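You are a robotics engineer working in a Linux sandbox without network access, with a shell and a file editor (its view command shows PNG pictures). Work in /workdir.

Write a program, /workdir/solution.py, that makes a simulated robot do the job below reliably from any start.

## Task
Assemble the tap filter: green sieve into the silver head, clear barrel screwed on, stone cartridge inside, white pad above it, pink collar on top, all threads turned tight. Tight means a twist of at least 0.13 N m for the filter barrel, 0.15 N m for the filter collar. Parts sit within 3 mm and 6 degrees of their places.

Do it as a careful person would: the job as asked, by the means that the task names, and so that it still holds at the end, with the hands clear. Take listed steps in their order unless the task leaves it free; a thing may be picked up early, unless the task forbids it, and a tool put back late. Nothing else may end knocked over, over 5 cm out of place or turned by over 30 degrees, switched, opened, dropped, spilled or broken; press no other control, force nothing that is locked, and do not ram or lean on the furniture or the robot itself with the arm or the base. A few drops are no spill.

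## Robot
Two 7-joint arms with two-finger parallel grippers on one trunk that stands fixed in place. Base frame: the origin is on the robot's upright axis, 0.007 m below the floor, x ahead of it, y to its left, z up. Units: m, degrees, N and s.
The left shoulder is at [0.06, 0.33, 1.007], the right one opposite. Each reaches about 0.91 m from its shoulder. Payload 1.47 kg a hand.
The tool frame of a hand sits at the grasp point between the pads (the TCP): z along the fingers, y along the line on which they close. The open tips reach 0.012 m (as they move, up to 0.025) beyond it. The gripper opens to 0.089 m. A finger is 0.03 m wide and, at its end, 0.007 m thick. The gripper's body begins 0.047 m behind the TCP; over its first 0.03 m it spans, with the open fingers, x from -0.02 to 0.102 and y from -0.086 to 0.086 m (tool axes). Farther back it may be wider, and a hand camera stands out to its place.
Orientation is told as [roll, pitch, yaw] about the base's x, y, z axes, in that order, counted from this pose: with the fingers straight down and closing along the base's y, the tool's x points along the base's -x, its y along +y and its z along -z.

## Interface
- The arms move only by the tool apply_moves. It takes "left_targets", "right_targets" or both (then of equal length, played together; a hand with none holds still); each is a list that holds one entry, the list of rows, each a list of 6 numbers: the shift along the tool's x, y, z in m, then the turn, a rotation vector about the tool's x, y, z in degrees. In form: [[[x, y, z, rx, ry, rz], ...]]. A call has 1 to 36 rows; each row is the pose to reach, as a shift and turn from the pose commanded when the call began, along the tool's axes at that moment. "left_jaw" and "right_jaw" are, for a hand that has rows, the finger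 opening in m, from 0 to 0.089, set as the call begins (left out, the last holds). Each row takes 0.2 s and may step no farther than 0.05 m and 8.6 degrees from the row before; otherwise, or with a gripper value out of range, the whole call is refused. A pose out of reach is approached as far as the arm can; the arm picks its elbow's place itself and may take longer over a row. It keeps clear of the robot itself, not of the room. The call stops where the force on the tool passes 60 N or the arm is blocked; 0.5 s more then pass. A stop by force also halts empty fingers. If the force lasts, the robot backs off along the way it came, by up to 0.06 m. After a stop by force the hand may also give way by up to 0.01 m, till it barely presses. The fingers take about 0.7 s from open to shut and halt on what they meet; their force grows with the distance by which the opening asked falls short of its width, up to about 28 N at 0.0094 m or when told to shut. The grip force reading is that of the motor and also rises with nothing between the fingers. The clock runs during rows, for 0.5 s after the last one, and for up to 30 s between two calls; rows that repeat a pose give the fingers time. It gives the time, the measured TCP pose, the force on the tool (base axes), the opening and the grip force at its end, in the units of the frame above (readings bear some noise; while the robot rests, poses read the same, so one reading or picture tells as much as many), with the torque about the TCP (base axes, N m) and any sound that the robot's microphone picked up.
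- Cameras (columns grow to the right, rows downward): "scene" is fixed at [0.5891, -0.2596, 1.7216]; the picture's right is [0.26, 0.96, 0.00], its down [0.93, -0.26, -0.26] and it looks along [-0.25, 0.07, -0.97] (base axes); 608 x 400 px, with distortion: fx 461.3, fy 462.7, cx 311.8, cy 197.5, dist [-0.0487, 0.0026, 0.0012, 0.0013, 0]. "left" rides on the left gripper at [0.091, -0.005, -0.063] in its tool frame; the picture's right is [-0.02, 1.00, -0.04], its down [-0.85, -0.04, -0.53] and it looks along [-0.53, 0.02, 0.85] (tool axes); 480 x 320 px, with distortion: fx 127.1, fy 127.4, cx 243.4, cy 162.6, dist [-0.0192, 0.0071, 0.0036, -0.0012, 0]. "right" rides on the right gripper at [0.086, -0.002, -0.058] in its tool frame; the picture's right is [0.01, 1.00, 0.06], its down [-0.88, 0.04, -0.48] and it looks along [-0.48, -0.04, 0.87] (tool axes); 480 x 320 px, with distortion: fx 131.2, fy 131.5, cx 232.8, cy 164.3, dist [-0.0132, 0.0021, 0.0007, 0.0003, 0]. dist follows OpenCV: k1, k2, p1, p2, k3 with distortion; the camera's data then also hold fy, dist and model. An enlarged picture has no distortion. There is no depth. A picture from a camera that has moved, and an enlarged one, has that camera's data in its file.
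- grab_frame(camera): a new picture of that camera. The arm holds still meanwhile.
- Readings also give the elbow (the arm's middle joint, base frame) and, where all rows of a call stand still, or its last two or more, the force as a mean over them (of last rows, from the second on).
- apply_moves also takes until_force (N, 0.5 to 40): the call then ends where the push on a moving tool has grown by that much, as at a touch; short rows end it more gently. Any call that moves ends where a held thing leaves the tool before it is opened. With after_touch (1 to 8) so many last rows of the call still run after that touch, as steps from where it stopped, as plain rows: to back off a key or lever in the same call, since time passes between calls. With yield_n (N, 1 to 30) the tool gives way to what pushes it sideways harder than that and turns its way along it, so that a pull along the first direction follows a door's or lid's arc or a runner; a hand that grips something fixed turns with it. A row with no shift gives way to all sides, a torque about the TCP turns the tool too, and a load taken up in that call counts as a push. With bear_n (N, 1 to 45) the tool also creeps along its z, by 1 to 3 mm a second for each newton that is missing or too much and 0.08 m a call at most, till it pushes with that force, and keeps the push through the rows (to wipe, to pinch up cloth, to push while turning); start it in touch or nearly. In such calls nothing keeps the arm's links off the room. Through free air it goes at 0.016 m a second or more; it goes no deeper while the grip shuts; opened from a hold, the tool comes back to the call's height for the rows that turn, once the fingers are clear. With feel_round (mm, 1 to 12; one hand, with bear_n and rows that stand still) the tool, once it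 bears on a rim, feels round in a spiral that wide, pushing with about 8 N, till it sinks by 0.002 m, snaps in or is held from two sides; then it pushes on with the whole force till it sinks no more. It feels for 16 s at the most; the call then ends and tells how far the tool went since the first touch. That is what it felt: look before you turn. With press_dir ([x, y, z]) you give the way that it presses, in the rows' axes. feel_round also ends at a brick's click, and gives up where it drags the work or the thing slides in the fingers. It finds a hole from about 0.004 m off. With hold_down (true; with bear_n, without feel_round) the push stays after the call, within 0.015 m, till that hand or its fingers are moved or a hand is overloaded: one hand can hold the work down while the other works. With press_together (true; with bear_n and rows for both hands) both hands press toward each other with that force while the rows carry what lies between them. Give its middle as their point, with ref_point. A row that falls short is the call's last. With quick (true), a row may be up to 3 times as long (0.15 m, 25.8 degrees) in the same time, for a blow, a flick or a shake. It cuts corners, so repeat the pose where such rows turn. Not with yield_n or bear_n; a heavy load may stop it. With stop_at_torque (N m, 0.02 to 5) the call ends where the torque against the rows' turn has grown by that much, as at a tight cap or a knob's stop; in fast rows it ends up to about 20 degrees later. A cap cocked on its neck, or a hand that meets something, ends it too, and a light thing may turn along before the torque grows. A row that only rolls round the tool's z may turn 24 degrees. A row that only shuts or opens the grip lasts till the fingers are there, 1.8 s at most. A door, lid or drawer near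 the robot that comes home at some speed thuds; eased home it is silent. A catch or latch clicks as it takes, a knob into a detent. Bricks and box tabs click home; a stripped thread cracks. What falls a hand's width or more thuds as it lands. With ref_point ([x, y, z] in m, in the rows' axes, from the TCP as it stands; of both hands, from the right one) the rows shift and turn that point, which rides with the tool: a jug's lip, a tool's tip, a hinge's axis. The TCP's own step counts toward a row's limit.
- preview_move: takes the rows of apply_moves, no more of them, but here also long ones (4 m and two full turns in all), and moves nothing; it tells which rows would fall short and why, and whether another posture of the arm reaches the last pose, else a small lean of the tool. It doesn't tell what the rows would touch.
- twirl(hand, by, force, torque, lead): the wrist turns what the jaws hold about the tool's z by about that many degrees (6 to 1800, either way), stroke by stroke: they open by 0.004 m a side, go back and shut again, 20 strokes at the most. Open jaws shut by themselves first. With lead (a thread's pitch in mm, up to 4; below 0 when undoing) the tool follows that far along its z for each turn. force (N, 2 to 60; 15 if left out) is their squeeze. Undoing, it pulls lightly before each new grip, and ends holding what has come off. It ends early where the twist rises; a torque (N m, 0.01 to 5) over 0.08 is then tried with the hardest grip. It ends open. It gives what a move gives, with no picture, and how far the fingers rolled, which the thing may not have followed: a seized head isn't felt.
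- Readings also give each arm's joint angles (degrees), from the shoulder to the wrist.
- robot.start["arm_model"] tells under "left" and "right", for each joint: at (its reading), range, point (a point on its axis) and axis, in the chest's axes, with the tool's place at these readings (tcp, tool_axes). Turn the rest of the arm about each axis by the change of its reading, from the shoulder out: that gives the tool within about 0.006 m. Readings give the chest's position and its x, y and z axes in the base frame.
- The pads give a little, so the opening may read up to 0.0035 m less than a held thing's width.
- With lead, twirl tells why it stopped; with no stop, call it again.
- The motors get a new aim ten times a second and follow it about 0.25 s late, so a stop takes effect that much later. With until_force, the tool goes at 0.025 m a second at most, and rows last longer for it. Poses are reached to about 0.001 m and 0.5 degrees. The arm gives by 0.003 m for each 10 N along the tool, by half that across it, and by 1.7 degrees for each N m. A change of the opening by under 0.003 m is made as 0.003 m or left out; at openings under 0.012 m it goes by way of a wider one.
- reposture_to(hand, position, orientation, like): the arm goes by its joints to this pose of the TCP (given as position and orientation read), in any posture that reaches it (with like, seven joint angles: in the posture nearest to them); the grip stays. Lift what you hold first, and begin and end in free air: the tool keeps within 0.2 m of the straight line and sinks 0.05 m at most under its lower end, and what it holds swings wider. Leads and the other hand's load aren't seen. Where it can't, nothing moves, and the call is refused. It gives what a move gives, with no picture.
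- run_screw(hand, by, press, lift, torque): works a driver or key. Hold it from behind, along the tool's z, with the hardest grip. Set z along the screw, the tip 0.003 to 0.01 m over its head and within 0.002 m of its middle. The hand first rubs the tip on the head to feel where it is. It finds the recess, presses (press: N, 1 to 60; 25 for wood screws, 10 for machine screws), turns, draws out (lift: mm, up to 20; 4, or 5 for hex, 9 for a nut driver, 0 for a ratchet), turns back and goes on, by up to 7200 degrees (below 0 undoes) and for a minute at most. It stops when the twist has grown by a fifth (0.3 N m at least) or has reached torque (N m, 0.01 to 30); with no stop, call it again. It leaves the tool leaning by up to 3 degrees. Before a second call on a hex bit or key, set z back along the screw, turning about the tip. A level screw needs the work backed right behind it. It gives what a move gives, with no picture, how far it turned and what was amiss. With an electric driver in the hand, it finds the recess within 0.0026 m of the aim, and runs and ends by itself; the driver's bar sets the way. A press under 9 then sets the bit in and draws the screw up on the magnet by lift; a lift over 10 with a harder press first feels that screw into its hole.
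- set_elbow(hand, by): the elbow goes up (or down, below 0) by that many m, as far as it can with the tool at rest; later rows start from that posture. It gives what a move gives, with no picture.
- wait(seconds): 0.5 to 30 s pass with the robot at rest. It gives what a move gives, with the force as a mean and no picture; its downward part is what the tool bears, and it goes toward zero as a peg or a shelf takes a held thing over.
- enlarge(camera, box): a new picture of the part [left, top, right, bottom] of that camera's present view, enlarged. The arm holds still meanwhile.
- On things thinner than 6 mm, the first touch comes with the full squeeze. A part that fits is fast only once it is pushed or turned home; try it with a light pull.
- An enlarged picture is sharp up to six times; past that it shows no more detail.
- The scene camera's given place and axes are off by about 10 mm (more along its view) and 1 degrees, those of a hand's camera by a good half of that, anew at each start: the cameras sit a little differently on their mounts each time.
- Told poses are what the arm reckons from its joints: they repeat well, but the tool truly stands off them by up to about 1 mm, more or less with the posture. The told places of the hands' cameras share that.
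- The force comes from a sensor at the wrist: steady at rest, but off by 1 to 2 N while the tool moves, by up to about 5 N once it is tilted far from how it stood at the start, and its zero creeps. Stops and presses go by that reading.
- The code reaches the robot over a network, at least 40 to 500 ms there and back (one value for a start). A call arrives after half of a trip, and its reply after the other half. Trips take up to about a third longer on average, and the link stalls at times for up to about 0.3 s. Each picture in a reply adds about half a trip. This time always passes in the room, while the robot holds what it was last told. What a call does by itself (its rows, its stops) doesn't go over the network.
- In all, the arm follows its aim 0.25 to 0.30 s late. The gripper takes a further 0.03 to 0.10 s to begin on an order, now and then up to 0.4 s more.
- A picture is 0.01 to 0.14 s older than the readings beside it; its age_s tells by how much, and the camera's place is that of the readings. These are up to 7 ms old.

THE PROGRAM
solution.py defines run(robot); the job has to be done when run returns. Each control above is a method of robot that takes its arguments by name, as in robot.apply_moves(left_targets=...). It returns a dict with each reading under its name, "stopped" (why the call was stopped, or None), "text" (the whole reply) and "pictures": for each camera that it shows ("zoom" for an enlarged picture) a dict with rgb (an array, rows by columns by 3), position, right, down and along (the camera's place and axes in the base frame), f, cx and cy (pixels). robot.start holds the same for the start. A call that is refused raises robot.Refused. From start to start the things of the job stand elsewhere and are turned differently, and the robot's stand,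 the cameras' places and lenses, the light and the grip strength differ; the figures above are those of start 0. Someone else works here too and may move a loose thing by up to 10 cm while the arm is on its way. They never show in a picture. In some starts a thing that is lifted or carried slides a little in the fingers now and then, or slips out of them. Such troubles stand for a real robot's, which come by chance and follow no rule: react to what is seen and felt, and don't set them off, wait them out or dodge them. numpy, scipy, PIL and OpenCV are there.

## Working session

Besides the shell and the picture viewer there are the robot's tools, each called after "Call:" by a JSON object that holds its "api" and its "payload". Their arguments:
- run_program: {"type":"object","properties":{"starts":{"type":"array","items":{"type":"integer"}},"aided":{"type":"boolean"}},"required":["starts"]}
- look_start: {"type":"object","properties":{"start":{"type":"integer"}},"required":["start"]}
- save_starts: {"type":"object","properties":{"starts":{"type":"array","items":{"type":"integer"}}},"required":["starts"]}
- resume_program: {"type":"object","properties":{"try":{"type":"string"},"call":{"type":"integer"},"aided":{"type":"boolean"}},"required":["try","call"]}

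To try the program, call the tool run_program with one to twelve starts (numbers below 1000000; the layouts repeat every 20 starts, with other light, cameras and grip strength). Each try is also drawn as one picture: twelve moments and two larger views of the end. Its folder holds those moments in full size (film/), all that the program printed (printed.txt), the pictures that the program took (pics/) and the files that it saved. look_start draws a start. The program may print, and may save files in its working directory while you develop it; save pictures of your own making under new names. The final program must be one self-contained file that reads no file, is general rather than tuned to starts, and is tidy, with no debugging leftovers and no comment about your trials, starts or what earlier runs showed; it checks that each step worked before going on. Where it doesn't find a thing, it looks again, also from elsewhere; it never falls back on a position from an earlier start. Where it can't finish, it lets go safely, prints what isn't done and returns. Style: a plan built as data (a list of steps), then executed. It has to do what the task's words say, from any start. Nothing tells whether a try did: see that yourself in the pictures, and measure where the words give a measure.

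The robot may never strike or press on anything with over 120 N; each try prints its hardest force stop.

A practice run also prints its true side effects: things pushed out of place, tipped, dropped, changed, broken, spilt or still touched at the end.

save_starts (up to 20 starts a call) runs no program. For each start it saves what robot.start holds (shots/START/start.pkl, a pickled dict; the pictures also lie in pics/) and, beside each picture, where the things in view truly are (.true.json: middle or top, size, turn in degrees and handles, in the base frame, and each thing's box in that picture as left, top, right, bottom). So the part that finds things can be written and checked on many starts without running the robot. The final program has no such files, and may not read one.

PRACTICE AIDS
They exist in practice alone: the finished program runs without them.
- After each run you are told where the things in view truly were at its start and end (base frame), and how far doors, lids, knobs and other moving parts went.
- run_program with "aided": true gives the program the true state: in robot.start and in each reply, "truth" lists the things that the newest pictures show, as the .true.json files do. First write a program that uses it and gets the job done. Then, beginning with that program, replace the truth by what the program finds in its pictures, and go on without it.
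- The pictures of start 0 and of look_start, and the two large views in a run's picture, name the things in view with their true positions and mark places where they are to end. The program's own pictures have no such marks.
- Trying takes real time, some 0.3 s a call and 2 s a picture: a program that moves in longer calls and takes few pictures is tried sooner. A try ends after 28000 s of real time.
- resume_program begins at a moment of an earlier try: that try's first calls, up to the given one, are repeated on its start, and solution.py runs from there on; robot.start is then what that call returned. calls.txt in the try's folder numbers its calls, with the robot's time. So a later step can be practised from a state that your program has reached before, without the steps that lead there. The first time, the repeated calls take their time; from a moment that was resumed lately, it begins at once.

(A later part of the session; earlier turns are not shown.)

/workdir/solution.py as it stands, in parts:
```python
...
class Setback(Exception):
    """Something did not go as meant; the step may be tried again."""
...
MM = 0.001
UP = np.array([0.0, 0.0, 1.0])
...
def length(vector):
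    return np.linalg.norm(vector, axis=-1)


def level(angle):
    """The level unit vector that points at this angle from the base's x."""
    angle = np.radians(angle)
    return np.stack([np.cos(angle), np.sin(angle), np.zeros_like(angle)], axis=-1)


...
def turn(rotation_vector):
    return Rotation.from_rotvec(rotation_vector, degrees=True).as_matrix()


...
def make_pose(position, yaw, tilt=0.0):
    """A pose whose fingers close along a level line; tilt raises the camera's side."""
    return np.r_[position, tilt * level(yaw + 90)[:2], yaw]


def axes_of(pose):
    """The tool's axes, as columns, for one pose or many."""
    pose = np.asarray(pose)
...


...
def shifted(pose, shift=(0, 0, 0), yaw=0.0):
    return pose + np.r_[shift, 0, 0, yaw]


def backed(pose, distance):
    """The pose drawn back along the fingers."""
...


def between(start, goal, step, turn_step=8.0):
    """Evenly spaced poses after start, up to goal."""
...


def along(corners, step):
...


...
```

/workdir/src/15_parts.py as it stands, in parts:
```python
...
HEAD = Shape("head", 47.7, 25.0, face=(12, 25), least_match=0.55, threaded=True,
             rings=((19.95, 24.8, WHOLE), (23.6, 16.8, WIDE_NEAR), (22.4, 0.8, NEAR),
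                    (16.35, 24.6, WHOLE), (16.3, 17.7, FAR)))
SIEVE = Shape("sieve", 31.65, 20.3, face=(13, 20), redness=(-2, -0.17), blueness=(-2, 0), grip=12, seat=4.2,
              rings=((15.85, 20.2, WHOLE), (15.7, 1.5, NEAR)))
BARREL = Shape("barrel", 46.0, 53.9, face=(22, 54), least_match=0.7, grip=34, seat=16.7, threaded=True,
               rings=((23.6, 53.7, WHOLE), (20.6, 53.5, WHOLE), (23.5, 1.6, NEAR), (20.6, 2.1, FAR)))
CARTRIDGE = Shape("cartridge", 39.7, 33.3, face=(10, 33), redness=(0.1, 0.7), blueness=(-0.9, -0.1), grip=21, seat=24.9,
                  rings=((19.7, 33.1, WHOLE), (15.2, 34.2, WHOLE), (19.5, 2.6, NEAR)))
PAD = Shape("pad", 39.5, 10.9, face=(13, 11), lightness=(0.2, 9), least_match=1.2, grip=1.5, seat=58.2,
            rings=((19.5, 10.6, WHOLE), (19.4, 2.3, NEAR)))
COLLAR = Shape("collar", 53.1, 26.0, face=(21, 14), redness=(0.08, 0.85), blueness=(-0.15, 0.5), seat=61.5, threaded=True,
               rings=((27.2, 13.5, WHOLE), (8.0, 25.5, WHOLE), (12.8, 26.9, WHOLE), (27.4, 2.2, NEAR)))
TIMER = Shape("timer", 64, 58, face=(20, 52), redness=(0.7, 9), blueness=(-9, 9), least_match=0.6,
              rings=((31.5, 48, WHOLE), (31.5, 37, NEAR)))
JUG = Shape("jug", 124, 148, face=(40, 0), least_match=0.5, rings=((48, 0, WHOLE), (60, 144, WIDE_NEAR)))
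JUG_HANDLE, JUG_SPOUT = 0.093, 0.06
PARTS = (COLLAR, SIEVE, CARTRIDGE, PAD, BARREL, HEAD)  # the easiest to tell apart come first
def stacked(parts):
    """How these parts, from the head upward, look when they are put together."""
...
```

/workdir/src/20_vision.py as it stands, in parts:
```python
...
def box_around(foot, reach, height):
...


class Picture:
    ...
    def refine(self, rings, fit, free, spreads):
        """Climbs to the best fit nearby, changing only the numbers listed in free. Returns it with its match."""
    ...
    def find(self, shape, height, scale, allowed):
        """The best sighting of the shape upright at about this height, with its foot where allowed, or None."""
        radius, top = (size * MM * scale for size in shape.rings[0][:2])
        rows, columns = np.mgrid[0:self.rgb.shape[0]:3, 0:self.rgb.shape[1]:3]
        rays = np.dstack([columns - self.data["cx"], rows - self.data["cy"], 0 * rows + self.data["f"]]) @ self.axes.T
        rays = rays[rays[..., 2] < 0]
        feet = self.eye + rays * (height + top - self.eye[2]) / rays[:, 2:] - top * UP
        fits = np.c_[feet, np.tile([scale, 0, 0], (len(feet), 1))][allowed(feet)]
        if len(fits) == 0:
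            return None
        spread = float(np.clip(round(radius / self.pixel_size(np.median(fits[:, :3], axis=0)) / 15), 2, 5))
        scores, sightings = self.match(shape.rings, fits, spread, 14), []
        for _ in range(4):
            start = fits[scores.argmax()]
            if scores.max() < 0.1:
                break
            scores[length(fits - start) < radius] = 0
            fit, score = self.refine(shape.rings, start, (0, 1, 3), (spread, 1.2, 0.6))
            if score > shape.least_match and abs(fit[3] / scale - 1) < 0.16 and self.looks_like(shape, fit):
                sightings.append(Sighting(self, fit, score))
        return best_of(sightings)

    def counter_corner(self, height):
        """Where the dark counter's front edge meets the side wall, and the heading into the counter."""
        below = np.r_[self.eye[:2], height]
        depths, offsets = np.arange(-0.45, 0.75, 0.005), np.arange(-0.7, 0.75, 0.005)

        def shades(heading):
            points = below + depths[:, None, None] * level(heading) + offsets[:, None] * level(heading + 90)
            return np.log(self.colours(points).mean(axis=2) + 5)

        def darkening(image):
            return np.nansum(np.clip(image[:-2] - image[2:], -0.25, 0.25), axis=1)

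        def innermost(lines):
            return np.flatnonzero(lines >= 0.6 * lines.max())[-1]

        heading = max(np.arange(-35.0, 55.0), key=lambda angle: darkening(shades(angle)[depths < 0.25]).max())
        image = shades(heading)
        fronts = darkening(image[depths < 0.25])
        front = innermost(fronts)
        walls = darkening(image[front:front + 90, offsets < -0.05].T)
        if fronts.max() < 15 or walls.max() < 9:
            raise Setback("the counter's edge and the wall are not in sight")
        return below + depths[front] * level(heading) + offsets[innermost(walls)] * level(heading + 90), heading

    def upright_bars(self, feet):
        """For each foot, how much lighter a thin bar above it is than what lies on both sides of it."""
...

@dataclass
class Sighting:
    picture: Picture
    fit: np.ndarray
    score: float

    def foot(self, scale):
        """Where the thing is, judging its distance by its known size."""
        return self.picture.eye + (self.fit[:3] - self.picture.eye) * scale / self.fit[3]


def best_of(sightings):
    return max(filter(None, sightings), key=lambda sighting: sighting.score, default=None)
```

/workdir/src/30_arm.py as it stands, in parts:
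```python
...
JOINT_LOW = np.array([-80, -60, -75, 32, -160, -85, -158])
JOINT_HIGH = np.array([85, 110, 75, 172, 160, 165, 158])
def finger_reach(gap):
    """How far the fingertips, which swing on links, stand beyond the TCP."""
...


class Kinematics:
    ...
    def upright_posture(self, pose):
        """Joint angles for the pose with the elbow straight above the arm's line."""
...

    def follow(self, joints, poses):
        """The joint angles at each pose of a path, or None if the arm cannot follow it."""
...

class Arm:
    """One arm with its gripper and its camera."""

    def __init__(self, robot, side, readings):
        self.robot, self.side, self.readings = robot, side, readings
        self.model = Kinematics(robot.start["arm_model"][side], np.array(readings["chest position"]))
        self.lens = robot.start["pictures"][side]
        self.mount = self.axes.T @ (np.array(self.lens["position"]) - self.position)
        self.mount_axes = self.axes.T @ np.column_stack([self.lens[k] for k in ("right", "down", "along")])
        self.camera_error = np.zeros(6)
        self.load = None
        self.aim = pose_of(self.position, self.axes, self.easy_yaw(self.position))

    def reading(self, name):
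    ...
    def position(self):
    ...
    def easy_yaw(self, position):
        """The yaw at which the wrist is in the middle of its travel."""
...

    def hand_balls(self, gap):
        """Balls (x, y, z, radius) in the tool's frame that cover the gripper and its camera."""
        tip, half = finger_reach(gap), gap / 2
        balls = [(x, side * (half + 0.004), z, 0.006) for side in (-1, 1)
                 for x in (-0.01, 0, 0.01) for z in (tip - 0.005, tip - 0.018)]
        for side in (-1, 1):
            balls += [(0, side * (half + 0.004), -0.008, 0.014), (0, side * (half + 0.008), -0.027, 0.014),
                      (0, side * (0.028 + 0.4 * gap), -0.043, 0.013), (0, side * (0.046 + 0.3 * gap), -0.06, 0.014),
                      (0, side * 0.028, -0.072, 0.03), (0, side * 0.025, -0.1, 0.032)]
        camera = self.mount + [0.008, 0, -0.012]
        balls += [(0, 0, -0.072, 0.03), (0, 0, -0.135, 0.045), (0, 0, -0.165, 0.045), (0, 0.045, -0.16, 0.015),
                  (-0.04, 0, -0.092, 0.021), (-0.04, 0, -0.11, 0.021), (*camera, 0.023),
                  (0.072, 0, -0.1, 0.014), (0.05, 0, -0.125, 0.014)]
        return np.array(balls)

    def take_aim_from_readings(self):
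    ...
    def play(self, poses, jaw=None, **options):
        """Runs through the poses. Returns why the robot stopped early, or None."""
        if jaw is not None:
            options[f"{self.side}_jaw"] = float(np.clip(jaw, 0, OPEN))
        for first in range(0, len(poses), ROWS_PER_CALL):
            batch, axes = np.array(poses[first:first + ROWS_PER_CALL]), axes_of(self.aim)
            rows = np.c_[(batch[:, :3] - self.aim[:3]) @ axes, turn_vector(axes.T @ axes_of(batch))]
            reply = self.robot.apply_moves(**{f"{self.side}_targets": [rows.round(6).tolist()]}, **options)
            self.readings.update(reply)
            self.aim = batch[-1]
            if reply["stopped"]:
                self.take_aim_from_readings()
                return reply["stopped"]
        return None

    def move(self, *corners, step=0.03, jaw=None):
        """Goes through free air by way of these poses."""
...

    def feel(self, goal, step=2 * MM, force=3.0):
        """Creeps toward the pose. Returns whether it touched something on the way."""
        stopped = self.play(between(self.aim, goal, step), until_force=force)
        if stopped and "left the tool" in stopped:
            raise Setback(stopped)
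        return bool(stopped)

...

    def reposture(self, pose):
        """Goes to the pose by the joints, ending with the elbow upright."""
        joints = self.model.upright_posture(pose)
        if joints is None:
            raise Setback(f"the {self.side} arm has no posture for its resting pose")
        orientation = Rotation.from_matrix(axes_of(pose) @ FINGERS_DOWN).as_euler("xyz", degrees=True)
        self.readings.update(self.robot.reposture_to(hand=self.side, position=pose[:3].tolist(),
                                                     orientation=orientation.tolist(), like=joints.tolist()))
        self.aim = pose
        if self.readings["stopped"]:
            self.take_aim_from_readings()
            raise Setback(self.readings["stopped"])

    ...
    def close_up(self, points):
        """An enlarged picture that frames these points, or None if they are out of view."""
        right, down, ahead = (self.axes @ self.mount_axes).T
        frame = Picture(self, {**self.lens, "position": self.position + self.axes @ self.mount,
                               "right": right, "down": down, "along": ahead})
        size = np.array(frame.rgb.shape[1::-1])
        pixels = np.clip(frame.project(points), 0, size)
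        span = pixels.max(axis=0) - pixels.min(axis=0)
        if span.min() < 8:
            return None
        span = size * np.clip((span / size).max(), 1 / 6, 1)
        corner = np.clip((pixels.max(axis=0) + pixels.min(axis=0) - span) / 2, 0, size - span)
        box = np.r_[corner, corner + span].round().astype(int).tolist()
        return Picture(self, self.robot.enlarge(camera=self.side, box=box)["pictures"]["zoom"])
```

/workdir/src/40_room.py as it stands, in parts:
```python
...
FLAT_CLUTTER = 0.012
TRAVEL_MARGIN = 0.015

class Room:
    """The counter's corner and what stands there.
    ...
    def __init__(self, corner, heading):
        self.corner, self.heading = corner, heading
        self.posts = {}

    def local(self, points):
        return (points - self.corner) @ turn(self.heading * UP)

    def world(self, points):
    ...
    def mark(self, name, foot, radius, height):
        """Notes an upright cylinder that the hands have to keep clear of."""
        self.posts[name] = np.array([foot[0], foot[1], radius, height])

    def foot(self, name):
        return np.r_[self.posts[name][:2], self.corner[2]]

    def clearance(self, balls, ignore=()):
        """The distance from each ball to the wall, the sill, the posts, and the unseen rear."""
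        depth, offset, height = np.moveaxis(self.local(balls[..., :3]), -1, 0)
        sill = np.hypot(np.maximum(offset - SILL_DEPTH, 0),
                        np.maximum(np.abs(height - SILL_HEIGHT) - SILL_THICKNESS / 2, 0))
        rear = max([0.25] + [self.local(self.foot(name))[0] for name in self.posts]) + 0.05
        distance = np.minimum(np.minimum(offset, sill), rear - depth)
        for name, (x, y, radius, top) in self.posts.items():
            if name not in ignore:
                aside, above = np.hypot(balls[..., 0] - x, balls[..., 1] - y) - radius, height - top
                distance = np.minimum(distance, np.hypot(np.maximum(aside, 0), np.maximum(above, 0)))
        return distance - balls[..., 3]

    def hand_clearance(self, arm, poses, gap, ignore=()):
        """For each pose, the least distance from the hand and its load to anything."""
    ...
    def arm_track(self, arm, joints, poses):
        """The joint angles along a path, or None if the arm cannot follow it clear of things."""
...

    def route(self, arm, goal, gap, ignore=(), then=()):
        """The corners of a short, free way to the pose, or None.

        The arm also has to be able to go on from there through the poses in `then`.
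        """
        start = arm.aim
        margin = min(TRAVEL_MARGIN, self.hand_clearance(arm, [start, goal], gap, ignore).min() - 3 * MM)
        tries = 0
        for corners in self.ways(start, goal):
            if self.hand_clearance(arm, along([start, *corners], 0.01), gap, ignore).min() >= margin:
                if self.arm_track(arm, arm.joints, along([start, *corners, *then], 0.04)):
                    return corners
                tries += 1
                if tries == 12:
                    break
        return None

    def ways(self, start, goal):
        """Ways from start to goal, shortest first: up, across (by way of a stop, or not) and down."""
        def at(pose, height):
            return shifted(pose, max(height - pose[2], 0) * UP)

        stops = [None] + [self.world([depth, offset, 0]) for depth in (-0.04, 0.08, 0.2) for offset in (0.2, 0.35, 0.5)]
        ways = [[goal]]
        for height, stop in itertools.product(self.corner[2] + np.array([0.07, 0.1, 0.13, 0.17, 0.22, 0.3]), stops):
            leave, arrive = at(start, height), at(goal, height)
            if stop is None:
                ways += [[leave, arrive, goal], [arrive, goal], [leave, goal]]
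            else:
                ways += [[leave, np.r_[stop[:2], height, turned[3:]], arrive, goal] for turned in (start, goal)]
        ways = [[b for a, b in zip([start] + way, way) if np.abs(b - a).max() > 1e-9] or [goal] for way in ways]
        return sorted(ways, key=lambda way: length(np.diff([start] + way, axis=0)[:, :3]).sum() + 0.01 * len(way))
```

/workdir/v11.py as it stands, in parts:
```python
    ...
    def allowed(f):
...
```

```bash
cd /workdir && python3 - <<'EOF'
s=open('src/15_parts.py').read()
s=s.replace("least_match=1.2,","least_match=1.35,").replace("least_match=0.7, grip=34","grip=34")
open('src/15_parts.py','w').write(s)

s=open('src/30_arm.py').read()
s=s.replace('''class Arm:
''','''@dataclass
class Load:
    """A thing in the fingers: its foot in the tool's frame, and the tilt at which the hand holds it upright."""
    shape: Shape
    scale: float
    foot: np.ndarray
    tilt: float

    def pose(self, foot, yaw):
        """The hand's pose that has the thing upright with its foot there."""
        pose = make_pose(foot, yaw, self.tilt)
        return shifted(pose, -axes_of(pose) @ self.foot)

    def balls(self):
        radius, height = self.shape.width / 2 * self.scale * MM, self.shape.height * self.scale * MM
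        centres = box_around(5 * MM * UP, radius - 5 * MM, height - 10 * MM)
        return np.c_[self.foot + centres @ axes_of(make_pose(UP, 0, self.tilt)), np.full(len(centres), 7 * MM)]


class Arm:
''')
s=s.replace('''            if reply["stopped"]:
                self.take_aim_from_readings()
''','''            if reply["stopped"]:
                self.take_aim_from_readings()
                if self.load and "left the tool" in reply["stopped"]:
                    lost, self.load = self.load, None
                    raise Setback(f"the {lost.shape.name} slipped out of the fingers")
''')
a=s.index("    def feel(");b=s.index("    def reposture(")
s=s[:a]+'''    def feel(self, goal, slow=0.0):
        """Goes to the pose, creeping over the last stretch, and stops at a touch. Returns whether it touched."""
        start = self.aim
        near = goal + (start - goal) * min(1, slow / length(goal[:3] - start[:3]))
        return bool(self.play(np.vstack([between(start, near, 4 * MM), between(near, goal, MM)]), until_force=3.0))

    def set_jaw(self, opening):
        self.play([self.aim] * 3, jaw=opening)

    def squeeze(self, width):
        """Grips a rigid thing of this width."""
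        self.set_jaw(width - 0.011)
        if abs(self.gap - width) > 4.5 * MM:
            raise Setback(f"the {self.side} fingers closed to {self.gap / MM:.0f} mm instead of {width / MM:.0f} mm")

    def pinch(self, width):
        """Takes a soft thing of this width so lightly that it hardly buckles."""
        for opening in (width + 7 * MM, width + 2.5 * MM, width - 1.8 * MM):
            self.set_jaw(opening)

'''+s[b:]
s=s.replace('''    def hand_balls(''','''    def yaws(self, position):
        """The yaws that the wrist allows there, the nearest to its present one first."""
        return sorted(self.easy_yaw(position) + np.arange(-135, 136, 15), key=lambda yaw: abs(yaw - self.aim[5]))

    def hand_balls(''')
s=s.replace('''"""An enlarged picture that frames these points, or None if they are out of view."""''','''"""An enlarged picture that frames these points."""''').replace('''        if span.min() < 8:
            return None
''','')
open('src/30_arm.py','w').write(s)

s=open('src/40_room.py').read()
s=s.replace("TRAVEL_MARGIN = 0.015","TRAVEL_MARGIN, WORK_MARGIN = 0.015, 0.006")
s=s.replace('''        self.posts = {}
''','''        self.posts = {}
        self.seen_depth = 0.3
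        self.doubt = 0.025
''')
s=s.replace('''radius, height])

''','''radius, height])
        self.seen_depth = max(self.seen_depth, self.local(foot)[0] + 0.05)

''')
s=s.replace('''        rear = max([0.25] + [self.local(self.foot(name))[0] for name in self.posts]) + 0.05
''','').replace("rear - depth","self.seen_depth - depth").replace("return distance - balls[..., 3]","return distance - balls[..., 3] - self.doubt")
a=s.index("    def route(");b=s.index("    def ways(")
s=s[:a]+'''    def allows(self, arm, path, gap, ignore=()):
        """Whether the hand has room along this path, and the arm a posture for each of its corners."""
        if self.hand_clearance(arm, along([path[0], *path], 0.01), gap, ignore).min() < WORK_MARGIN:
            return False
        joints = arm.model.upright_posture(path[0])
        if joints is None or np.any(joints < JOINT_LOW) or np.any(joints > JOINT_HIGH):
            return False
        return self.arm_track(arm, joints, along([path[0], *path], 0.04)) is not None

    def route(self, arm, path, gap):
        """The corners of a short, free way to the start of a path that the arm can then follow, or None."""
        start, goal = arm.aim, path[0]
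        ends = self.hand_clearance(arm, [start, goal], gap) - 2 * MM
        ways, tries = self.ways(start, goal), 0
        for widening, corners in itertools.product((0.1, 0.0), ways):
            poses = along([start, *corners], 0.01)
            from_ends = np.stack([length(poses[:, :3] - end[:3]) for end in (start, goal)], axis=1)
            margins = np.minimum(TRAVEL_MARGIN, (ends + widening * from_ends).min(axis=1))
            if np.all(self.hand_clearance(arm, poses, gap) >= margins):
                if self.arm_track(arm, arm.joints, along([start, *corners, *path], 0.04)):
                    return corners
                tries += 1
                if tries == 12:
                    break
        return None

'''+s[b:]
s=s.rstrip()+'''

    def on_counter(self, feet):
        depth, offset, _ = self.local(feet).T
        return (depth > -0.01) & (depth < 0.6) & (offset > -0.01) & (offset < 0.85)

    def is_free(self, spot, reach, ignore=()):
        """Whether this is a spot in the front part of the counter with nothing within reach of it."""
        depth, offset, _ = self.local(spot)
        return 0.075 < depth < 0.29 and 0.17 < offset < 0.49 and self.clearance(np.r_[spot, reach], ignore) > 0

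    def free_spots(self, near, reach=0.06, ignore=()):
        grid = itertools.product(np.arange(0.08, 0.29, 0.02), np.arange(0.18, 0.49, 0.02), [0])
        spots = sorted(self.world(list(grid)), key=lambda spot: length(spot - near))
        return [spot for spot in spots if self.is_free(spot, reach, ignore)]


'''
open('src/40_room.py','w').write(s)
EOF
cat > src/50_job.py <<'EOF'
# ---------------------------------------------------------------- the job

USUAL_COUNTER_HEIGHT, USUAL_SCALE = 0.75, 0.97  # first guesses; both are measured
LOOKOUT_HEIGHT = 0.34
SPARE_GAP = 0.02
TILTS = (0, 20, -20, 35, -35, 50, -50)
HOLDER_TILT = -60
FIRM_TWIST = 0.28

# The hand's yaw, counted from its easiest, and where the part's top lies in the tool's frame.
CALIBRATION_VIEWS = ((0, (0.02, 0, 0.2)), (0, (0.06, 0.04, 0.12)), (60, (0, -0.03, 0.12)), (115, (0.02, 0, 0.065)),
                     (0, (0.02, 0, 0.065)), (-60, (0.06, -0.03, 0.065)), (-115, (0.02, 0, 0.065)), (-90, (0.02, 0, 0.2)))


class Job:
    def __init__(self, robot):
        readings = dict(robot.start)
        self.left, self.right = Arm(robot, "left", readings), Arm(robot, "right", readings)
        self.room = self.overview = None
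        self.scale = USUAL_SCALE
        self.built = [HEAD]

    @property
    def filter(self):
        """The shape of what has been put together so far."""
        return stacked(self.built)

    def size(self, usual):
        return usual * self.scale * MM

    def gap_for(self, shape):
        return self.size(shape.width) + SPARE_GAP

    def mark(self, shape, foot):
        self.room.mark(shape.name, foot, self.size(shape.width) / 2, self.size(shape.height))

    # ---- getting about

    def try_reach(self, arm, paths, gap, ignore=()):
        """Takes the hand to the start of the first path that it can get to and follow. Returns that path, or None."""
        for path in paths:
            corners = self.room.allows(arm, path, gap, ignore) and self.room.route(arm, path, gap)
            if corners:
                arm.move(*corners, jaw=None if arm.load else gap)
                return path
        return None

    def reach(self, arm, paths, gap, ignore=()):
        path = self.try_reach(arm, paths, gap, ignore)
        if path is None:
            raise Setback(f"the {arm.side} hand finds no free way")
        return path

    def rest(self, arm):
        """Puts the hand up beside the trunk, out of the other's way."""
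        angles = (45, 30) if arm is self.left else (self.room.heading + 12, self.room.heading + 30)
        places = [np.r_[arm.model.shoulder[:2], self.room.corner[2] + LOOKOUT_HEIGHT] + out * level(angle)
                  for out in (0.3, 0.36) for angle in angles]
        if length(arm.position - places[0]) > 0.01:
            self.reach(arm, ([make_pose(place, arm.easy_yaw(place))] for place in places), 0.04)

    # ---- looking

    def find_room(self):
        """Brings both arms into their working posture and finds the counter's edge and the wall."""
        self.left.move(np.r_[0.38, 0.25, 1.08, self.left.aim[3:]])
        self.right.move(np.r_[0.34, max(self.right.position[1], -0.36), 1.09, self.right.aim[3:]], jaw=0.02)
        self.left.reposture(make_pose([0.36, 0.42, 1.08], 240))
        self.right.reposture(make_pose([0.28, -0.13, 1.08], 260))
        for place, yaw, tilt in (([0.42, -0.12, 1.09], 200, 45), ([0.45, 0.0, 1.12], 180, 30)):
            self.right.reposture(make_pose(place, yaw, tilt))
            self.overview = self.right.picture()
            corner = self.overview.counter_corner(USUAL_COUNTER_HEIGHT)
            if corner:
                self.room = Room(*corner)
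                return self.rest(self.left)
        raise Setback("the counter's edge and the wall are not in sight")

    def things_about(self):
        """The shapes of the filter and of the loose parts, but for what a hand holds."""
        held = [arm.load.shape.name for arm in (self.left, self.right) if arm.load]
        shapes = [self.filter if part is self.built[-1] else part for part in PARTS if part not in self.built[:-1]]
        return [shape for shape in shapes if shape.name not in held]

    def recognise(self, pictures, shapes, allowed):
        """The feet of those shapes that the pictures show, by name; no two in one place."""
        feet = {}
        for shape in shapes:
            def possible(places):
                return np.all([allowed(shape, places)] + [length(places - foot) > 0.033 for foot in feet.values()], axis=0)
            scale = 1.0 if shape in (TIMER, JUG) else self.scale
            sighting = best_of(picture.find(shape, self.room.corner[2], scale, possible) for picture in pictures)
            if sighting:
                feet[shape.name] = sighting.fit[:3]
        return feet

    def pictures_from(self, offset):
        """Pictures of the counter, piece by piece, from high above and this far from the wall."""
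        room, pictures = self.room, []
        for row, height in ((0.11, 0.03), (0.36, 0.09)):
            lookouts = ([make_pose(room.world([depth, offset, LOOKOUT_HEIGHT]), room.heading + 180,
                                   min(45, 15 + np.degrees(np.arctan2(row - depth, 0.44))) - less)]
                        for depth in (0.0, 0.06, 0.12, -0.06) for less in (0, 15))
            if self.try_reach(self.right, lookouts, 0.02):
                pictures += [self.right.close_up(box_around(room.world([row, column, 0]), 0.16, height))
                             for column in (0.16, 0.36, 0.56)]
        return pictures

    def survey(self):
        """Finds the parts and what stands near them, from up to three places."""
        room, pictures, shapes = self.room, [], self.things_about()
        for offset in (0.34, 0.2, 0.5):
            pictures += self.pictures_from(offset)
            feet = self.recognise(pictures, [TIMER, *shapes, JUG], lambda _, places: room.on_counter(places))
            if len(feet) == len(shapes) + 2:
                break
        if TIMER.name in feet:
            room.mark(TIMER.name, feet[TIMER.name], TIMER.width / 2 * MM, TIMER.height * MM)
        if JUG.name in feet:
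            self.mark_jug(feet[JUG.name], pictures)
        for shape in shapes:
            if shape.name in feet:
                self.mark(shape, feet[shape.name])
        missing = [shape.name for shape in shapes if shape.name not in feet]
        if missing:
            raise Setback("not found standing on the counter: " + ", ".join(missing))

    def mark_jug(self, foot, pictures):
        """Marks the jug, with a handle and a spout wherever they may be."""
        self.room.mark(JUG.name, foot, JUG.width / 2 * MM, JUG.height * MM)
        angles = np.arange(0, 360, 8)
        bars = np.max([picture.upright_bars(foot + JUG_HANDLE * level(angles)) for picture in pictures], axis=0)
        for angle, bar in zip(angles, bars):
            for name, out in ((f"handle {angle}", JUG_HANDLE - 0.006), (f"spout {angle}", -JUG_SPOUT)):
                self.room.posts.pop(name, None)
                if bar > bars.max() - 0.07:
                    self.room.posts[name] = np.r_[(foot + out * level(angle))[:2], 0.014, JUG.height * MM]

    def glance(self, arm, shape):
        """Looks whether the thing and its neighbours are still where they were, and notes where they are now."""
        room = self.room
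        picture = arm.close_up(box_around(room.foot(shape.name), 0.13, 0.03))

        def near_its_place(other, places):
            return (length(places - room.foot(other.name)) < 0.11) & (length(places - room.foot(shape.name)) < 0.13)
        feet = self.recognise([picture], self.things_about(), near_its_place)
        for other in self.things_about():
            if other.name in feet:
                self.mark(other, feet[other.name])
        if shape.name not in feet:
            self.mark(shape, self.sight(arm, shape, room.foot(shape.name)).fit[:3])

    def sight(self, arm, shape, foot, doubt=0.012):
        """A close look at a thing that should have its foot about there; the fingers may hide some of it."""
        picture = arm.close_up(box_around(foot, self.size(shape.width) / 2 + doubt, self.size(shape.height)))
        sighting = picture.find(replace(shape, least_match=0.6 * shape.least_match), foot[2], self.scale,
                                lambda places: length(places - foot) < doubt)
        if sighting is None:
            raise Setback(f"the {shape.name} is not to be seen where it should be")
        return sighting

    def feel_height(self, spots, lowest, highest, ignore=()):
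        """Lowers the shut fingers onto the first spot that they can reach. Returns the height of the touch."""
        arm, tips = self.right, finger_reach(0)
        paths = ([make_pose(spot + (height + tips) * UP, yaw) for height in (highest + 0.012, lowest)]
                 for spot in spots for yaw in arm.yaws(spot)[:6])
        above, below = self.reach(arm, paths, 0.0, ignore)
        touched = arm.feel(below, slow=highest - lowest)
        height = arm.position[2] - tips
        arm.move(above)
        if not touched:
            raise Setback("the fingers felt nothing")
        return height

    def feel_counter(self):
        spots = self.room.free_spots(self.room.world([0.12, 0.34, 0]), reach=0.04)
        self.room.corner[2] = self.feel_height(spots, -0.03, 0.025)

    def calibrate(self, side):
        """Looks at one part from several poses to learn the camera's error and the parts' size."""
        arm = getattr(self, side)

        def views(shape):
            top = self.room.foot(shape.name) + self.size(shape.height) * UP
            poses = [Load(shape, 0, np.array(place), 0).pose(top, arm.easy_yaw(top) + yaw) for yaw, place in CALIBRATION_VIEWS]
            return [pose for pose in poses if self.room.allows(arm, [pose], 0.07)]
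        shape = max(self.things_about(), key=lambda thing: len(views(thing)))
        sightings = []
        for pose in views(shape):
            if self.try_reach(arm, [[pose]], 0.07):
                sightings.append(self.sight(arm, shape, self.room.foot(shape.name), 0.025 if sightings else 0.04))
                arm.camera_error, self.scale, foot = solve_camera(sightings, self.room.corner[2])
                self.mark(shape, foot)
        if len(sightings) < 4:
            raise Setback(f"too few views for the {side} camera")
        arm.calibrated = True

    def redraw_room(self):
        """Finds the wall and the things again, now that the camera and the counter's height are known."""
        room = self.room
        room.corner, room.heading = self.overview.counter_corner(room.corner[2]) or (room.corner, room.heading)
        self.survey()
        room.doubt = 0.0

    # ---- picking up and putting down

    def grasps(self, arm, shape, foot, tilts):
        """Paths on which the open fingers come down round the thing, the roomiest and easiest first."""
        easy, gap = arm.easy_yaw(foot), self.gap_for(shape)
        for tilt in tilts:
            sine, cosine = np.sin(np.radians(abs(tilt))), np.cos(np.radians(tilt))
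            lowest = np.array([-0.012 * np.sign(tilt), 0, finger_reach(self.size(shape.width))])
            tips = foot + (self.size(shape.grip) + 0.003 * sine) * UP
            poses = np.array([Load(shape, 0, lowest, tilt).pose(tips, yaw) for yaw in arm.yaws(foot)])
            room = np.minimum(self.room.hand_clearance(arm, poses, gap, [shape.name]), 0.025)
            effort = (np.abs(poses[:, 5] - easy) + 0.3 * np.abs(poses[:, 5] - arm.aim[5])) / 10 - room / MM
            for pose in poses[np.argsort(effort)]:
                yield [backed(pose, 0.055 / cosine), pose]

    def pick(self, arm, shape, tilts):
        """Picks the thing up. Returns False if this hand cannot get at it."""
        room, gap = self.room, self.gap_for(shape)
        for _ in range(4):
            foot = room.foot(shape.name)
            path = self.try_reach(arm, self.grasps(arm, shape, foot, tilts), gap, [shape.name])
            if path is None:
                return False
            self.glance(arm, shape)
            moved = room.foot(shape.name) - foot
            if length(moved) < 0.004 and room.hand_clearance(arm, path, gap, [shape.name]).min() > WORK_MARGIN / 2:
                self.close_on(arm, shape, *(shifted(pose, moved) for pose in path))
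                return True
        raise Setback(f"the {shape.name} does not stay in its place")

    def close_on(self, arm, shape, above, grasp):
        arm.move(above)
        if arm.feel(grasp) and length(arm.position - grasp[:3]) > 2 * MM:
            raise Setback(f"the fingers met something beside the {shape.name}")
        foot = self.sight(arm, shape, self.room.foot(shape.name), 0.007).fit[:3]
        arm.move(shifted(arm.aim, foot - self.room.foot(shape.name)))
        (arm.pinch if shape is PAD else arm.squeeze)(self.size(shape.width))
        tilt = round(grasp[3:5] @ level(grasp[5] + 90)[:2])
        arm.load = Load(shape, self.scale, (foot - arm.position) @ arm.axes * [1, 0, 1], tilt)
        del self.room.posts[shape.name]
        arm.move(backed(arm.aim, 0.02), step=0.01)

    def set_down(self, arm, spots):
        """Stands the load on the first of these spots that the hand can reach."""
        load = arm.load

        def path(spot, yaw):
            down = load.pose(spot - 2 * MM * UP, yaw)
            return [shifted(down, 0.02 * UP), down, backed(down, 0.06)]
        paths = (path(spot, yaw) for spot in spots for yaw in arm.yaws(spot))
        _, down, away = self.reach(arm, paths, self.gap_for(load.shape))
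        arm.feel(down, slow=0.008)
        self.mark(load.shape, down[:3] + axes_of(down) @ load.foot)
        self.let_go(arm, SPARE_GAP)
        arm.move(away)

    def let_go(self, arm, spare=0.012):
        arm.load = None
        arm.set_jaw(arm.gap + spare)

    def handy_spots(self, shape, near):
        """Free spots where the right hand can take the thing from straight above."""
        for spot in self.room.free_spots(near, reach=0.075):
            pose = make_pose(spot + 0.025 * UP, self.right.easy_yaw(spot))
            if self.room.allows(self.right, [shifted(pose, 0.1 * UP), pose], self.gap_for(shape) + 0.01):
                yield spot

    def lift(self, shape):
        """Picks the thing up with whichever hand can, and returns that hand."""
        if self.pick(self.right, shape, TILTS):
            return self.right
        self.rest(self.right)
        if not self.left.calibrated:
            self.calibrate("left")
        if self.pick(self.left, shape, TILTS):
            return self.left
        raise Setback(f"neither hand can get at the {shape.name}")

    def take(self, part):
        """Ends with the part in the right hand, gripped from straight above."""
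        for _ in range(3):
            arm = self.lift(part)
            if arm is self.right and arm.load.tilt == 0:
                return
            self.set_down(arm, self.handy_spots(part, arm.position))
            self.rest(self.left)
        raise Setback(f"the {part.name} cannot be taken from above")

    def check_load(self):
        """Measures where the right hand's load sits, as it may have slid."""
        arm, load = self.right, self.right.load
        sighting = self.sight(arm, load.shape, arm.position + arm.axes @ load.foot)
        lean = sighting.picture.refine(load.shape.rings, sighting.fit, (0, 1, 3, 4, 5), (2.0, 0.6))[0][4:]
        foot = (sighting.foot(self.scale) - arm.position) @ arm.axes
        note("load", load.shape.name, lean, (foot - load.foot) / MM, foot / MM, sighting.score)
        if length(lean) > 3 or length(foot - load.foot) > 3 * MM:
            raise Setback(f"the {load.shape.name} has slid in the fingers")
        load.foot = foot

    # ---- building

    def stroke(self, spot):
        """The longest run of falling yaws through which the right hand can turn over this spot."""
        yaws = self.right.easy_yaw(spot) + np.arange(128, -129, -8)
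        poses = [make_pose(spot + 0.065 * UP, yaw) for yaw in yaws]
        free = self.room.hand_clearance(self.right, poses, 0.07, [HEAD.name]) > TRAVEL_MARGIN
        runs = [[yaw for yaw, _ in run] for good, run in itertools.groupby(zip(yaws, free), lambda pair: pair[1]) if good]
        return max(runs, key=len, default=[])

    def holder_path(self, foot, yaw):
        """The path on which the left fingers come round the head, well below the barrel."""
        corner = Load(HEAD, 0, np.array([-0.015, 0, finger_reach(self.size(HEAD.width))]), HOLDER_TILT)
        pose = corner.pose(foot + 0.004 * UP + 0.011 * level(yaw), yaw)
        return [backed(pose, 0.09), pose]

    def holds(self, spot):
        """Places above the spot where both hands can hold the filter, with the holder's yaw."""
        for height, yaw in itertools.product((0.1, 0.125, 0.15), (280, 265, 295, 250)):
            foot = spot + height * UP
            turning = [make_pose(foot + 0.08 * UP, yaw - back) for back in (90, 160)]
            if (self.room.allows(self.left, self.holder_path(foot, yaw), 0.075, [HEAD.name])
                    and self.room.allows(self.right, turning, 0.06, [HEAD.name])):
                yield foot, yaw

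    def can_work_at(self, spot):
        if not self.room.is_free(spot, 0.055, [HEAD.name]):
            return False
        yaws = self.stroke(spot)
        if len(yaws) < 22:
            return False
        sweep = [make_pose(spot + height * UP, yaws[end]) for height, end in ((0.15, 0), (0.04, 0), (0.04, -1), (0.15, -1))]
        return self.room.allows(self.right, sweep, 0.05, [HEAD.name]) and any(self.holds(spot))

    def make_room(self):
        """Moves the head, with what is on it, to where both hands have room, unless it has that already."""
        if self.can_work_at(self.room.foot(HEAD.name)):
            return
        middle = (2 * self.room.world([0.13, 0.34, 0]) + self.room.foot(HEAD.name)) / 3
        spots = list(itertools.islice(filter(self.can_work_at, self.room.free_spots(middle, 0.065, [HEAD.name])), 4))
        if not spots:
            raise Setback("there is no free spot to work on")
        self.set_down(self.lift(self.filter), spots)
        self.rest(self.left)

    def bring_over(self, part, yaws):
        """Fetches the part and holds it exactly over the filter's opening. Returns the middle of that opening."""
        self.take(part)
        arm, load = self.right, self.right.load
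        foot, rim = self.room.foot(HEAD.name), self.size(self.filter.height) * UP
        over = foot + rim + 0.014 * UP
        paths = ([load.pose(place, yaw) for place in (over + 0.055 * level(yaw), over, foot + rim)] for yaw in yaws(foot))
        self.reach(arm, paths, self.gap_for(part), [HEAD.name])
        foot = self.sight(arm, self.filter, foot).fit[:3]
        self.mark(self.filter, foot)
        if part is not PAD:
            self.check_load()
        arm.move(load.pose(foot + rim + 0.014 * UP, arm.aim[5]), step=0.015)
        return foot + rim

    def drop_in(self, part):
        """Lowers a loose insert into the opening as far as the fingers allow, lets it go and feels that it is home."""
        arm = self.right
        if part not in self.built:
            opening = self.bring_over(part, arm.yaws)
            down = arm.load.pose(opening, arm.aim[5])
            down[2] = opening[2] + finger_reach(arm.gap) + MM
            if arm.feel(down, slow=0.016) and arm.position[2] > down[2] + 2.5 * MM:
                raise Setback(f"the {part.name} caught on the rim")
            self.let_go(arm)
            self.built.append(part)
            arm.move(shifted(arm.aim, 0.05 * UP))
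        self.check_insert(part)

    def check_insert(self, part):
        foot, top = self.look_at_filter().fit[:3], self.size(part.seat + part.height)
        proud = self.feel_height([foot], top - 0.006, top + 0.008, [HEAD.name]) - foot[2] - top
        note("proud", part.name, proud / MM)
        if abs(proud) > 2.5 * MM:
            raise Setback(f"the {part.name} sits {proud / MM:+.0f} mm off its height")

    def look_at_filter(self):
        arm, foot = self.right, self.room.foot(HEAD.name)
        above = foot + (self.size(self.filter.height) + 0.06) * UP
        self.reach(arm, ([make_pose(above + 0.02 * level(yaw), yaw)] for yaw in arm.yaws(foot)), 0.06)
        sighting = self.sight(arm, self.filter, foot)
        self.mark(self.filter, sighting.fit[:3])
        return sighting

    def screw_on(self, part):
        """Sets a threaded part on the filter and runs it down until the head turns along."""
        if part in self.built:
            return
        arm, yaws = self.right, self.stroke(self.room.foot(HEAD.name))
        opening = self.bring_over(part, lambda _: yaws[:-10])
        load = arm.load
        if not arm.feel(load.pose(opening - 0.008 * UP, arm.aim[5]), slow=0.014):
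            raise Setback(f"the {part.name} met no thread")
        note("touch", part.name, ((arm.position + arm.axes @ load.foot) - opening) / MM)
        foot = self.turn_down(load, [yaw for yaw in yaws if yaw < arm.aim[5] - 1])
        if foot[2] > opening[2] - 1.2 * MM:
            raise Setback(f"the {part.name} rides on the rim")
        self.built.append(part)
        seat = self.room.corner[2] + self.size(part.seat)
        for _ in range(9):
            self.let_go(arm)
            arm.move(load.pose(foot, yaws[0]))
            arm.squeeze(self.size(part.width))
            before, foot = foot, self.turn_down(load, yaws[1:])
            note("stroke", (foot[2] - seat) / MM, (before[2] - foot[2]) / MM)
            if foot[2] < seat + 1.5 * MM and before[2] - foot[2] < 0.5 * PITCH * (yaws[0] - yaws[-1]) / 360:
                break
        self.let_go(arm, SPARE_GAP)
        self.mark(self.filter, foot)
        arm.move(shifted(arm.aim, 0.055 * UP))

    def turn_down(self, load, yaws):
        """One stroke that bears lightly on the thread and follows it. Returns where the part's foot ends."""
        arm = self.right
        foot, first = arm.aim[:3] + axes_of(arm.aim) @ load.foot, arm.aim[5]
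        foot[2] = arm.position[2] - load.foot[2]
        poses = [load.pose(foot - (BEARING + PITCH * (first - yaw) / 360) * UP, yaw) for yaw in [first, *yaws]]
        arm.play(poses, stop_at_torque=FIRM_TWIST)
        note("turned", arm.reading("force"), arm.reading("torque"), (arm.position - arm.aim[:3]) / MM)
        foot[2] = arm.position[2] - load.foot[2]
        arm.move(load.pose(foot, arm.aim[5]))
        return foot

    def tighten(self, torque):
        """Lifts the filter by its topmost part, holds the head with the left hand and twists."""
        right, left, spot = self.right, self.left, self.room.foot(HEAD.name)
        if not self.pick(right, self.filter, [0]):
            raise Setback("the filter cannot be gripped from above")
        load = right.load
        for foot, yaw in self.holds(spot):
            if self.try_reach(right, [[load.pose(foot, yaw - back) for back in (90, 160)]], right.gap):
                break
        else:
            raise Setback("there is no room to hold the filter with both hands")
        self.room.mark(HEAD.name, foot, 0.03, 0.5)
        self.reach(left, [self.holder_path(foot, yaw)], 0.075, [HEAD.name])
        del self.room.posts[HEAD.name]
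        self.check_load()
        foot = right.position + right.axes @ load.foot
        away, hold = self.holder_path(foot, yaw)
        if left.feel(hold):
            raise Setback("the left fingers met something on their way to the head")
        self.twist(foot, right.aim[5], right.aim[5] - 70, torque)
        left.move(away)
        self.set_down(right, [spot])
        self.rest(left)

    def twist(self, foot, first, last, torque):
        """Turns against the left hand's hold, stroke by stroke, until the thread bears well over the torque."""
        right, left, load = self.right, self.left, self.right.load
        for _ in range(16):
            zero = right.reading("torque")[2]
            left.squeeze(self.size(HEAD.width))
            note("held", right.reading("force"), right.reading("torque"), left.gap)
            right.play([load.pose(foot, yaw) for yaw in np.arange(first, last, -2.5)], stop_at_torque=0.06)
            borne = right.reading("torque")[2] - zero
            while borne < FIRM_TWIST and right.aim[5] > last:
                right.play([load.pose(foot, right.aim[5] - 1.5)])
                borne = right.reading("torque")[2] - zero
                note("twist", first - right.aim[5], borne)
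            left.set_jaw(0.075)
            if borne > 1.5 * torque:
                return
            right.move(load.pose(foot, first))
        raise Setback("the thread does not get tight")

    def inspect(self):
        """Checks that the filter stands upright and is as tall as it should be."""
        proud = self.look_at_filter().foot(self.scale)[2] - self.room.corner[2]
        note("inspect", proud / MM)
        if abs(proud) > 3 * MM:
            raise Setback(f"the {self.built[-1].name} sits {proud / MM:+.0f} mm off its height")

    def withdraw(self):
        self.rest(self.left)
        self.rest(self.right)

    # ---- after a setback

    def free_hands(self):
        """Lets go of everything safely and draws back."""
        for arm in (self.left, self.right):
            if not arm.load:
                self.let_go(arm, SPARE_GAP)
            if arm.position[2] < self.room.corner[2] + 0.17:
                arm.move(backed(arm.aim, 0.03 if arm.load else 0.06))
            if arm.load:
                self.room.posts.pop(arm.load.shape.name, None)
                self.set_down(arm, self.handy_spots(arm.load.shape, arm.position))
        self.rest(self.left)

    def recover(self):
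        if self.room:
            self.free_hands()
            self.survey()
            if not self.room.doubt:
                self.make_room()


PITCH, BEARING = 2 * MM, 2.5 * MM


# ---------------------------------------------------------------- the plan


@dataclass(frozen=True)
class Step:
    what: str
    action: callable
    arguments: tuple = ()


PLAN = [
    Step("find the counter", Job.find_room),
    Step("find the parts", Job.survey),
    Step("feel the counter's height", Job.feel_counter),
    Step("calibrate the right camera", Job.calibrate, ("right",)),
    Step("measure where things stand", Job.redraw_room),
    Step("stand the head where there is room", Job.make_room),
    Step("put the sieve into the head", Job.drop_in, (SIEVE,)),
    Step("screw the barrel on", Job.screw_on, (BARREL,)),
    Step("turn the barrel tight", Job.tighten, (0.13,)),
    Step("check the barrel's seat", Job.inspect),
    Step("put the cartridge into the barrel", Job.drop_in, (CARTRIDGE,)),
    Step("lay the pad on the cartridge", Job.drop_in, (PAD,)),
    Step("screw the collar on", Job.screw_on, (COLLAR,)),
    Step("turn the collar tight", Job.tighten, (0.15,)),
    Step("check the collar's seat", Job.inspect),
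    Step("take the hands away", Job.withdraw),
]
TRIES_PER_STEP = 6


def carry_out(job, step):
    """Tries the step until it works. Returns whether it did."""
    for attempt in range(TRIES_PER_STEP):
        try:
            if attempt:
                job.recover()
            step.action(job, *step.arguments)
            return True
        except Setback as setback:
            print(f"Setback while trying to {step.what}: {setback}")
    return False


def run(robot):
    job = Job(robot)
    for index, step in enumerate(PLAN):
        if not carry_out(job, step):
            print("Not done:", "; ".join(left.what for left in PLAN[index:]))
            return
    print("The tap filter is assembled.")
EOF
python3 - <<'EOF'
s=open('/workdir/src/20_vision.py').read()
s=s.replace('''            raise Setback("the counter's edge and the wall are not in sight")
''','''            return None
''').replace("and the heading into the counter.","and the heading into the counter, or None.")
s+='''def solve_camera(sightings, height):
    """The camera's error, the scale and the foot that explain sightings of one thing standing at this height."""
    doubts = np.array([6 * MM] * 3 + [0.6] * 3)
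    pictures = [sighting.picture for sighting in sightings]
    seen = np.array([(s.foot(1.0) - s.picture.eye) @ s.picture.axes for s in sightings])
    eyes, axes = np.array([p.data["position"] for p in pictures]), np.array([p.told_axes for p in pictures])

    def misses(unknowns):
        error, scale, foot = unknowns[:6] * doubts, unknowns[6], np.r_[unknowns[7:], height]
        feet = eyes + np.einsum("nij,nj->ni", axes, error[:3] + scale * seen @ turn(error[3:]).T)
        return np.r_[((feet - foot) / (0.003 * length(seen)[:, None])).ravel(), unknowns[:6], (scale - 1) / 0.1]

    solution = least_squares(misses, np.r_[np.zeros(6), 1.0, sightings[0].fit[:2]], loss="soft_l1")
    note("camera", solution.x[:6] * doubts * [1e3, 1e3, 1e3, 1, 1, 1], solution.x[6], np.abs(solution.fun[:-7]).max())
    if np.abs(solution.fun).max() > 6:
        raise Setback("the camera's views do not agree")
    return solution.x[:6] * doubts, solution.x[6], np.r_[solution.x[7:], height]


'''
open('/workdir/src/20_vision.py','w').write(s)
s=open('/workdir/src/30_arm.py').read()
s=s.replace("        self.camera_error = np.zeros(6)\n","        self.camera_error, self.calibrated = np.zeros(6), False\n")
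open('/workdir/src/30_arm.py','w').write(s)
EOF
cat > dev.py <<'EOF'


# ======== development wrapper: logs only
import json as _json, time as _time, traceback as _tb
_LOG = open("log.txt", "w")
_T = {}
np.set_printoptions(suppress=True, precision=2, linewidth=200)
def note(*a):
    _LOG.write("   " + " ".join("%.3f" % x if isinstance(x, (float, np.floating)) else str(x) for x in a) + "\n"); _LOG.flush()
class _Spy:
    def __init__(s, robot): s.r = robot; s.start = robot.start; s.Refused = robot.Refused; s.n = 0; s.t = 0
    def __getattr__(s, k):
        def f(**kw):
            r = getattr(s.r, k)(**kw); s.n += 1; s.t = r.get("time_s", s.t)
            for t in r.get("truth") or []: _T[t["name"].split()[-1]] = t
            if r.get("stopped") and "until_force" not in kw: note("call", s.n, k, "STOPPED", r["stopped"][:110])
            txt = r.get("text", "")
            for w in ("leant", "short", "thud", "crack", "sound", "heard", "click"):
                if w in txt: i = txt.index(w); note("call", s.n, "TEXT", txt[max(0, i - 60):i + 80].replace("\n", " | ")); break
            return r
        return f
_run, _carry = run, carry_out
def _state(job):
    if "head" not in _T: return
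    h = np.array(_T["head"]["centre"]); out = []
    for p in job.built:
        t = _T.get(p.name)
        if t: out.append("%s%s t%s" % (p.name[:3], np.r_[(np.array(t["centre"]) - h)[:2] * 1e3, (t["foot_top_z"][0] - _T["head"]["foot_top_z"][0]) * 1e3 - p.seat * job.scale].round(0), t.get("tilt")))
    note("TRUE", *out)
def _err(job):
    if "head" in _T and job.room:
        note("MAP", *["%s%s" % (n[:3], ((job.room.foot(n) - _T[n]["centre"])[:2] * 1e3).round(0)) for n in job.room.posts if n in _T and n != "jug"],
             "z0 %.1f" % ((job.room.corner[2] - _T["head"]["foot_top_z"][0]) * 1e3), "scale %.3f/%.3f" % (job.scale, np.mean([_T[p.name]["size"][0] / p.width * 1e3 for p in PARTS if p.name in _T])))
def carry_out(job, step):
    _LOG.write("## call %d t=%.0f cpu=%.0f %s\n" % (_SPY.n, _SPY.t, _time.process_time(), step.what))
    ok = _carry(job, step)
    if step.action in (Job.survey, Job.redraw_room): _err(job)
    elif step.action in (Job.drop_in, Job.inspect): _state(job)
    return ok
_init = Setback.__init__
def _si(self, *a):
    _init(self, *a); note("SETBACK call", _SPY.n, a[0][:120], "<", " ".join(f.name for f in _tb.extract_stack()[-6:-1]))
Setback.__init__ = _si
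_close = Job.close_on
def _c(self, arm, shape, above, grasp):
    note("pick", shape.name, arm.side, "call", _SPY.n, "uv", self.room.local(grasp[:3])[:2], "yaw-easy %.0f tilt %.0f" % (grasp[5] - arm.easy_yaw(grasp), grasp[3:5] @ level(grasp[5] + 90)[:2]))
    _close(self, arm, shape, above, grasp)
Job.close_on = _c
def run(robot):
    global _SPY
    _SPY = _Spy(robot)
    _run(_SPY)
    _LOG.write("## end call %d t=%.0f cpu=%.0f\n" % (_SPY.n, _SPY.t, _time.process_time())); _LOG.flush()
EOF
cat > build.sh <<'EOF'
#!/bin/bash
# build.sh dev | final
cd /workdir
if [ "$1" = dev ]; then cat src/*.py dev.py > solution.py; else cat src/*.py | grep -v '^ *note(' > solution.py; fi
python3 -c "import ast;ast.parse(open('solution.py').read())" && wc -l solution.py
EOF
chmod +x build.sh; ./build.sh dev; sed -i 's/^TRIES_PER_STEP = 6/TRIES_PER_STEP = 2/' solution.py
```

```text
1312 solution.py
```

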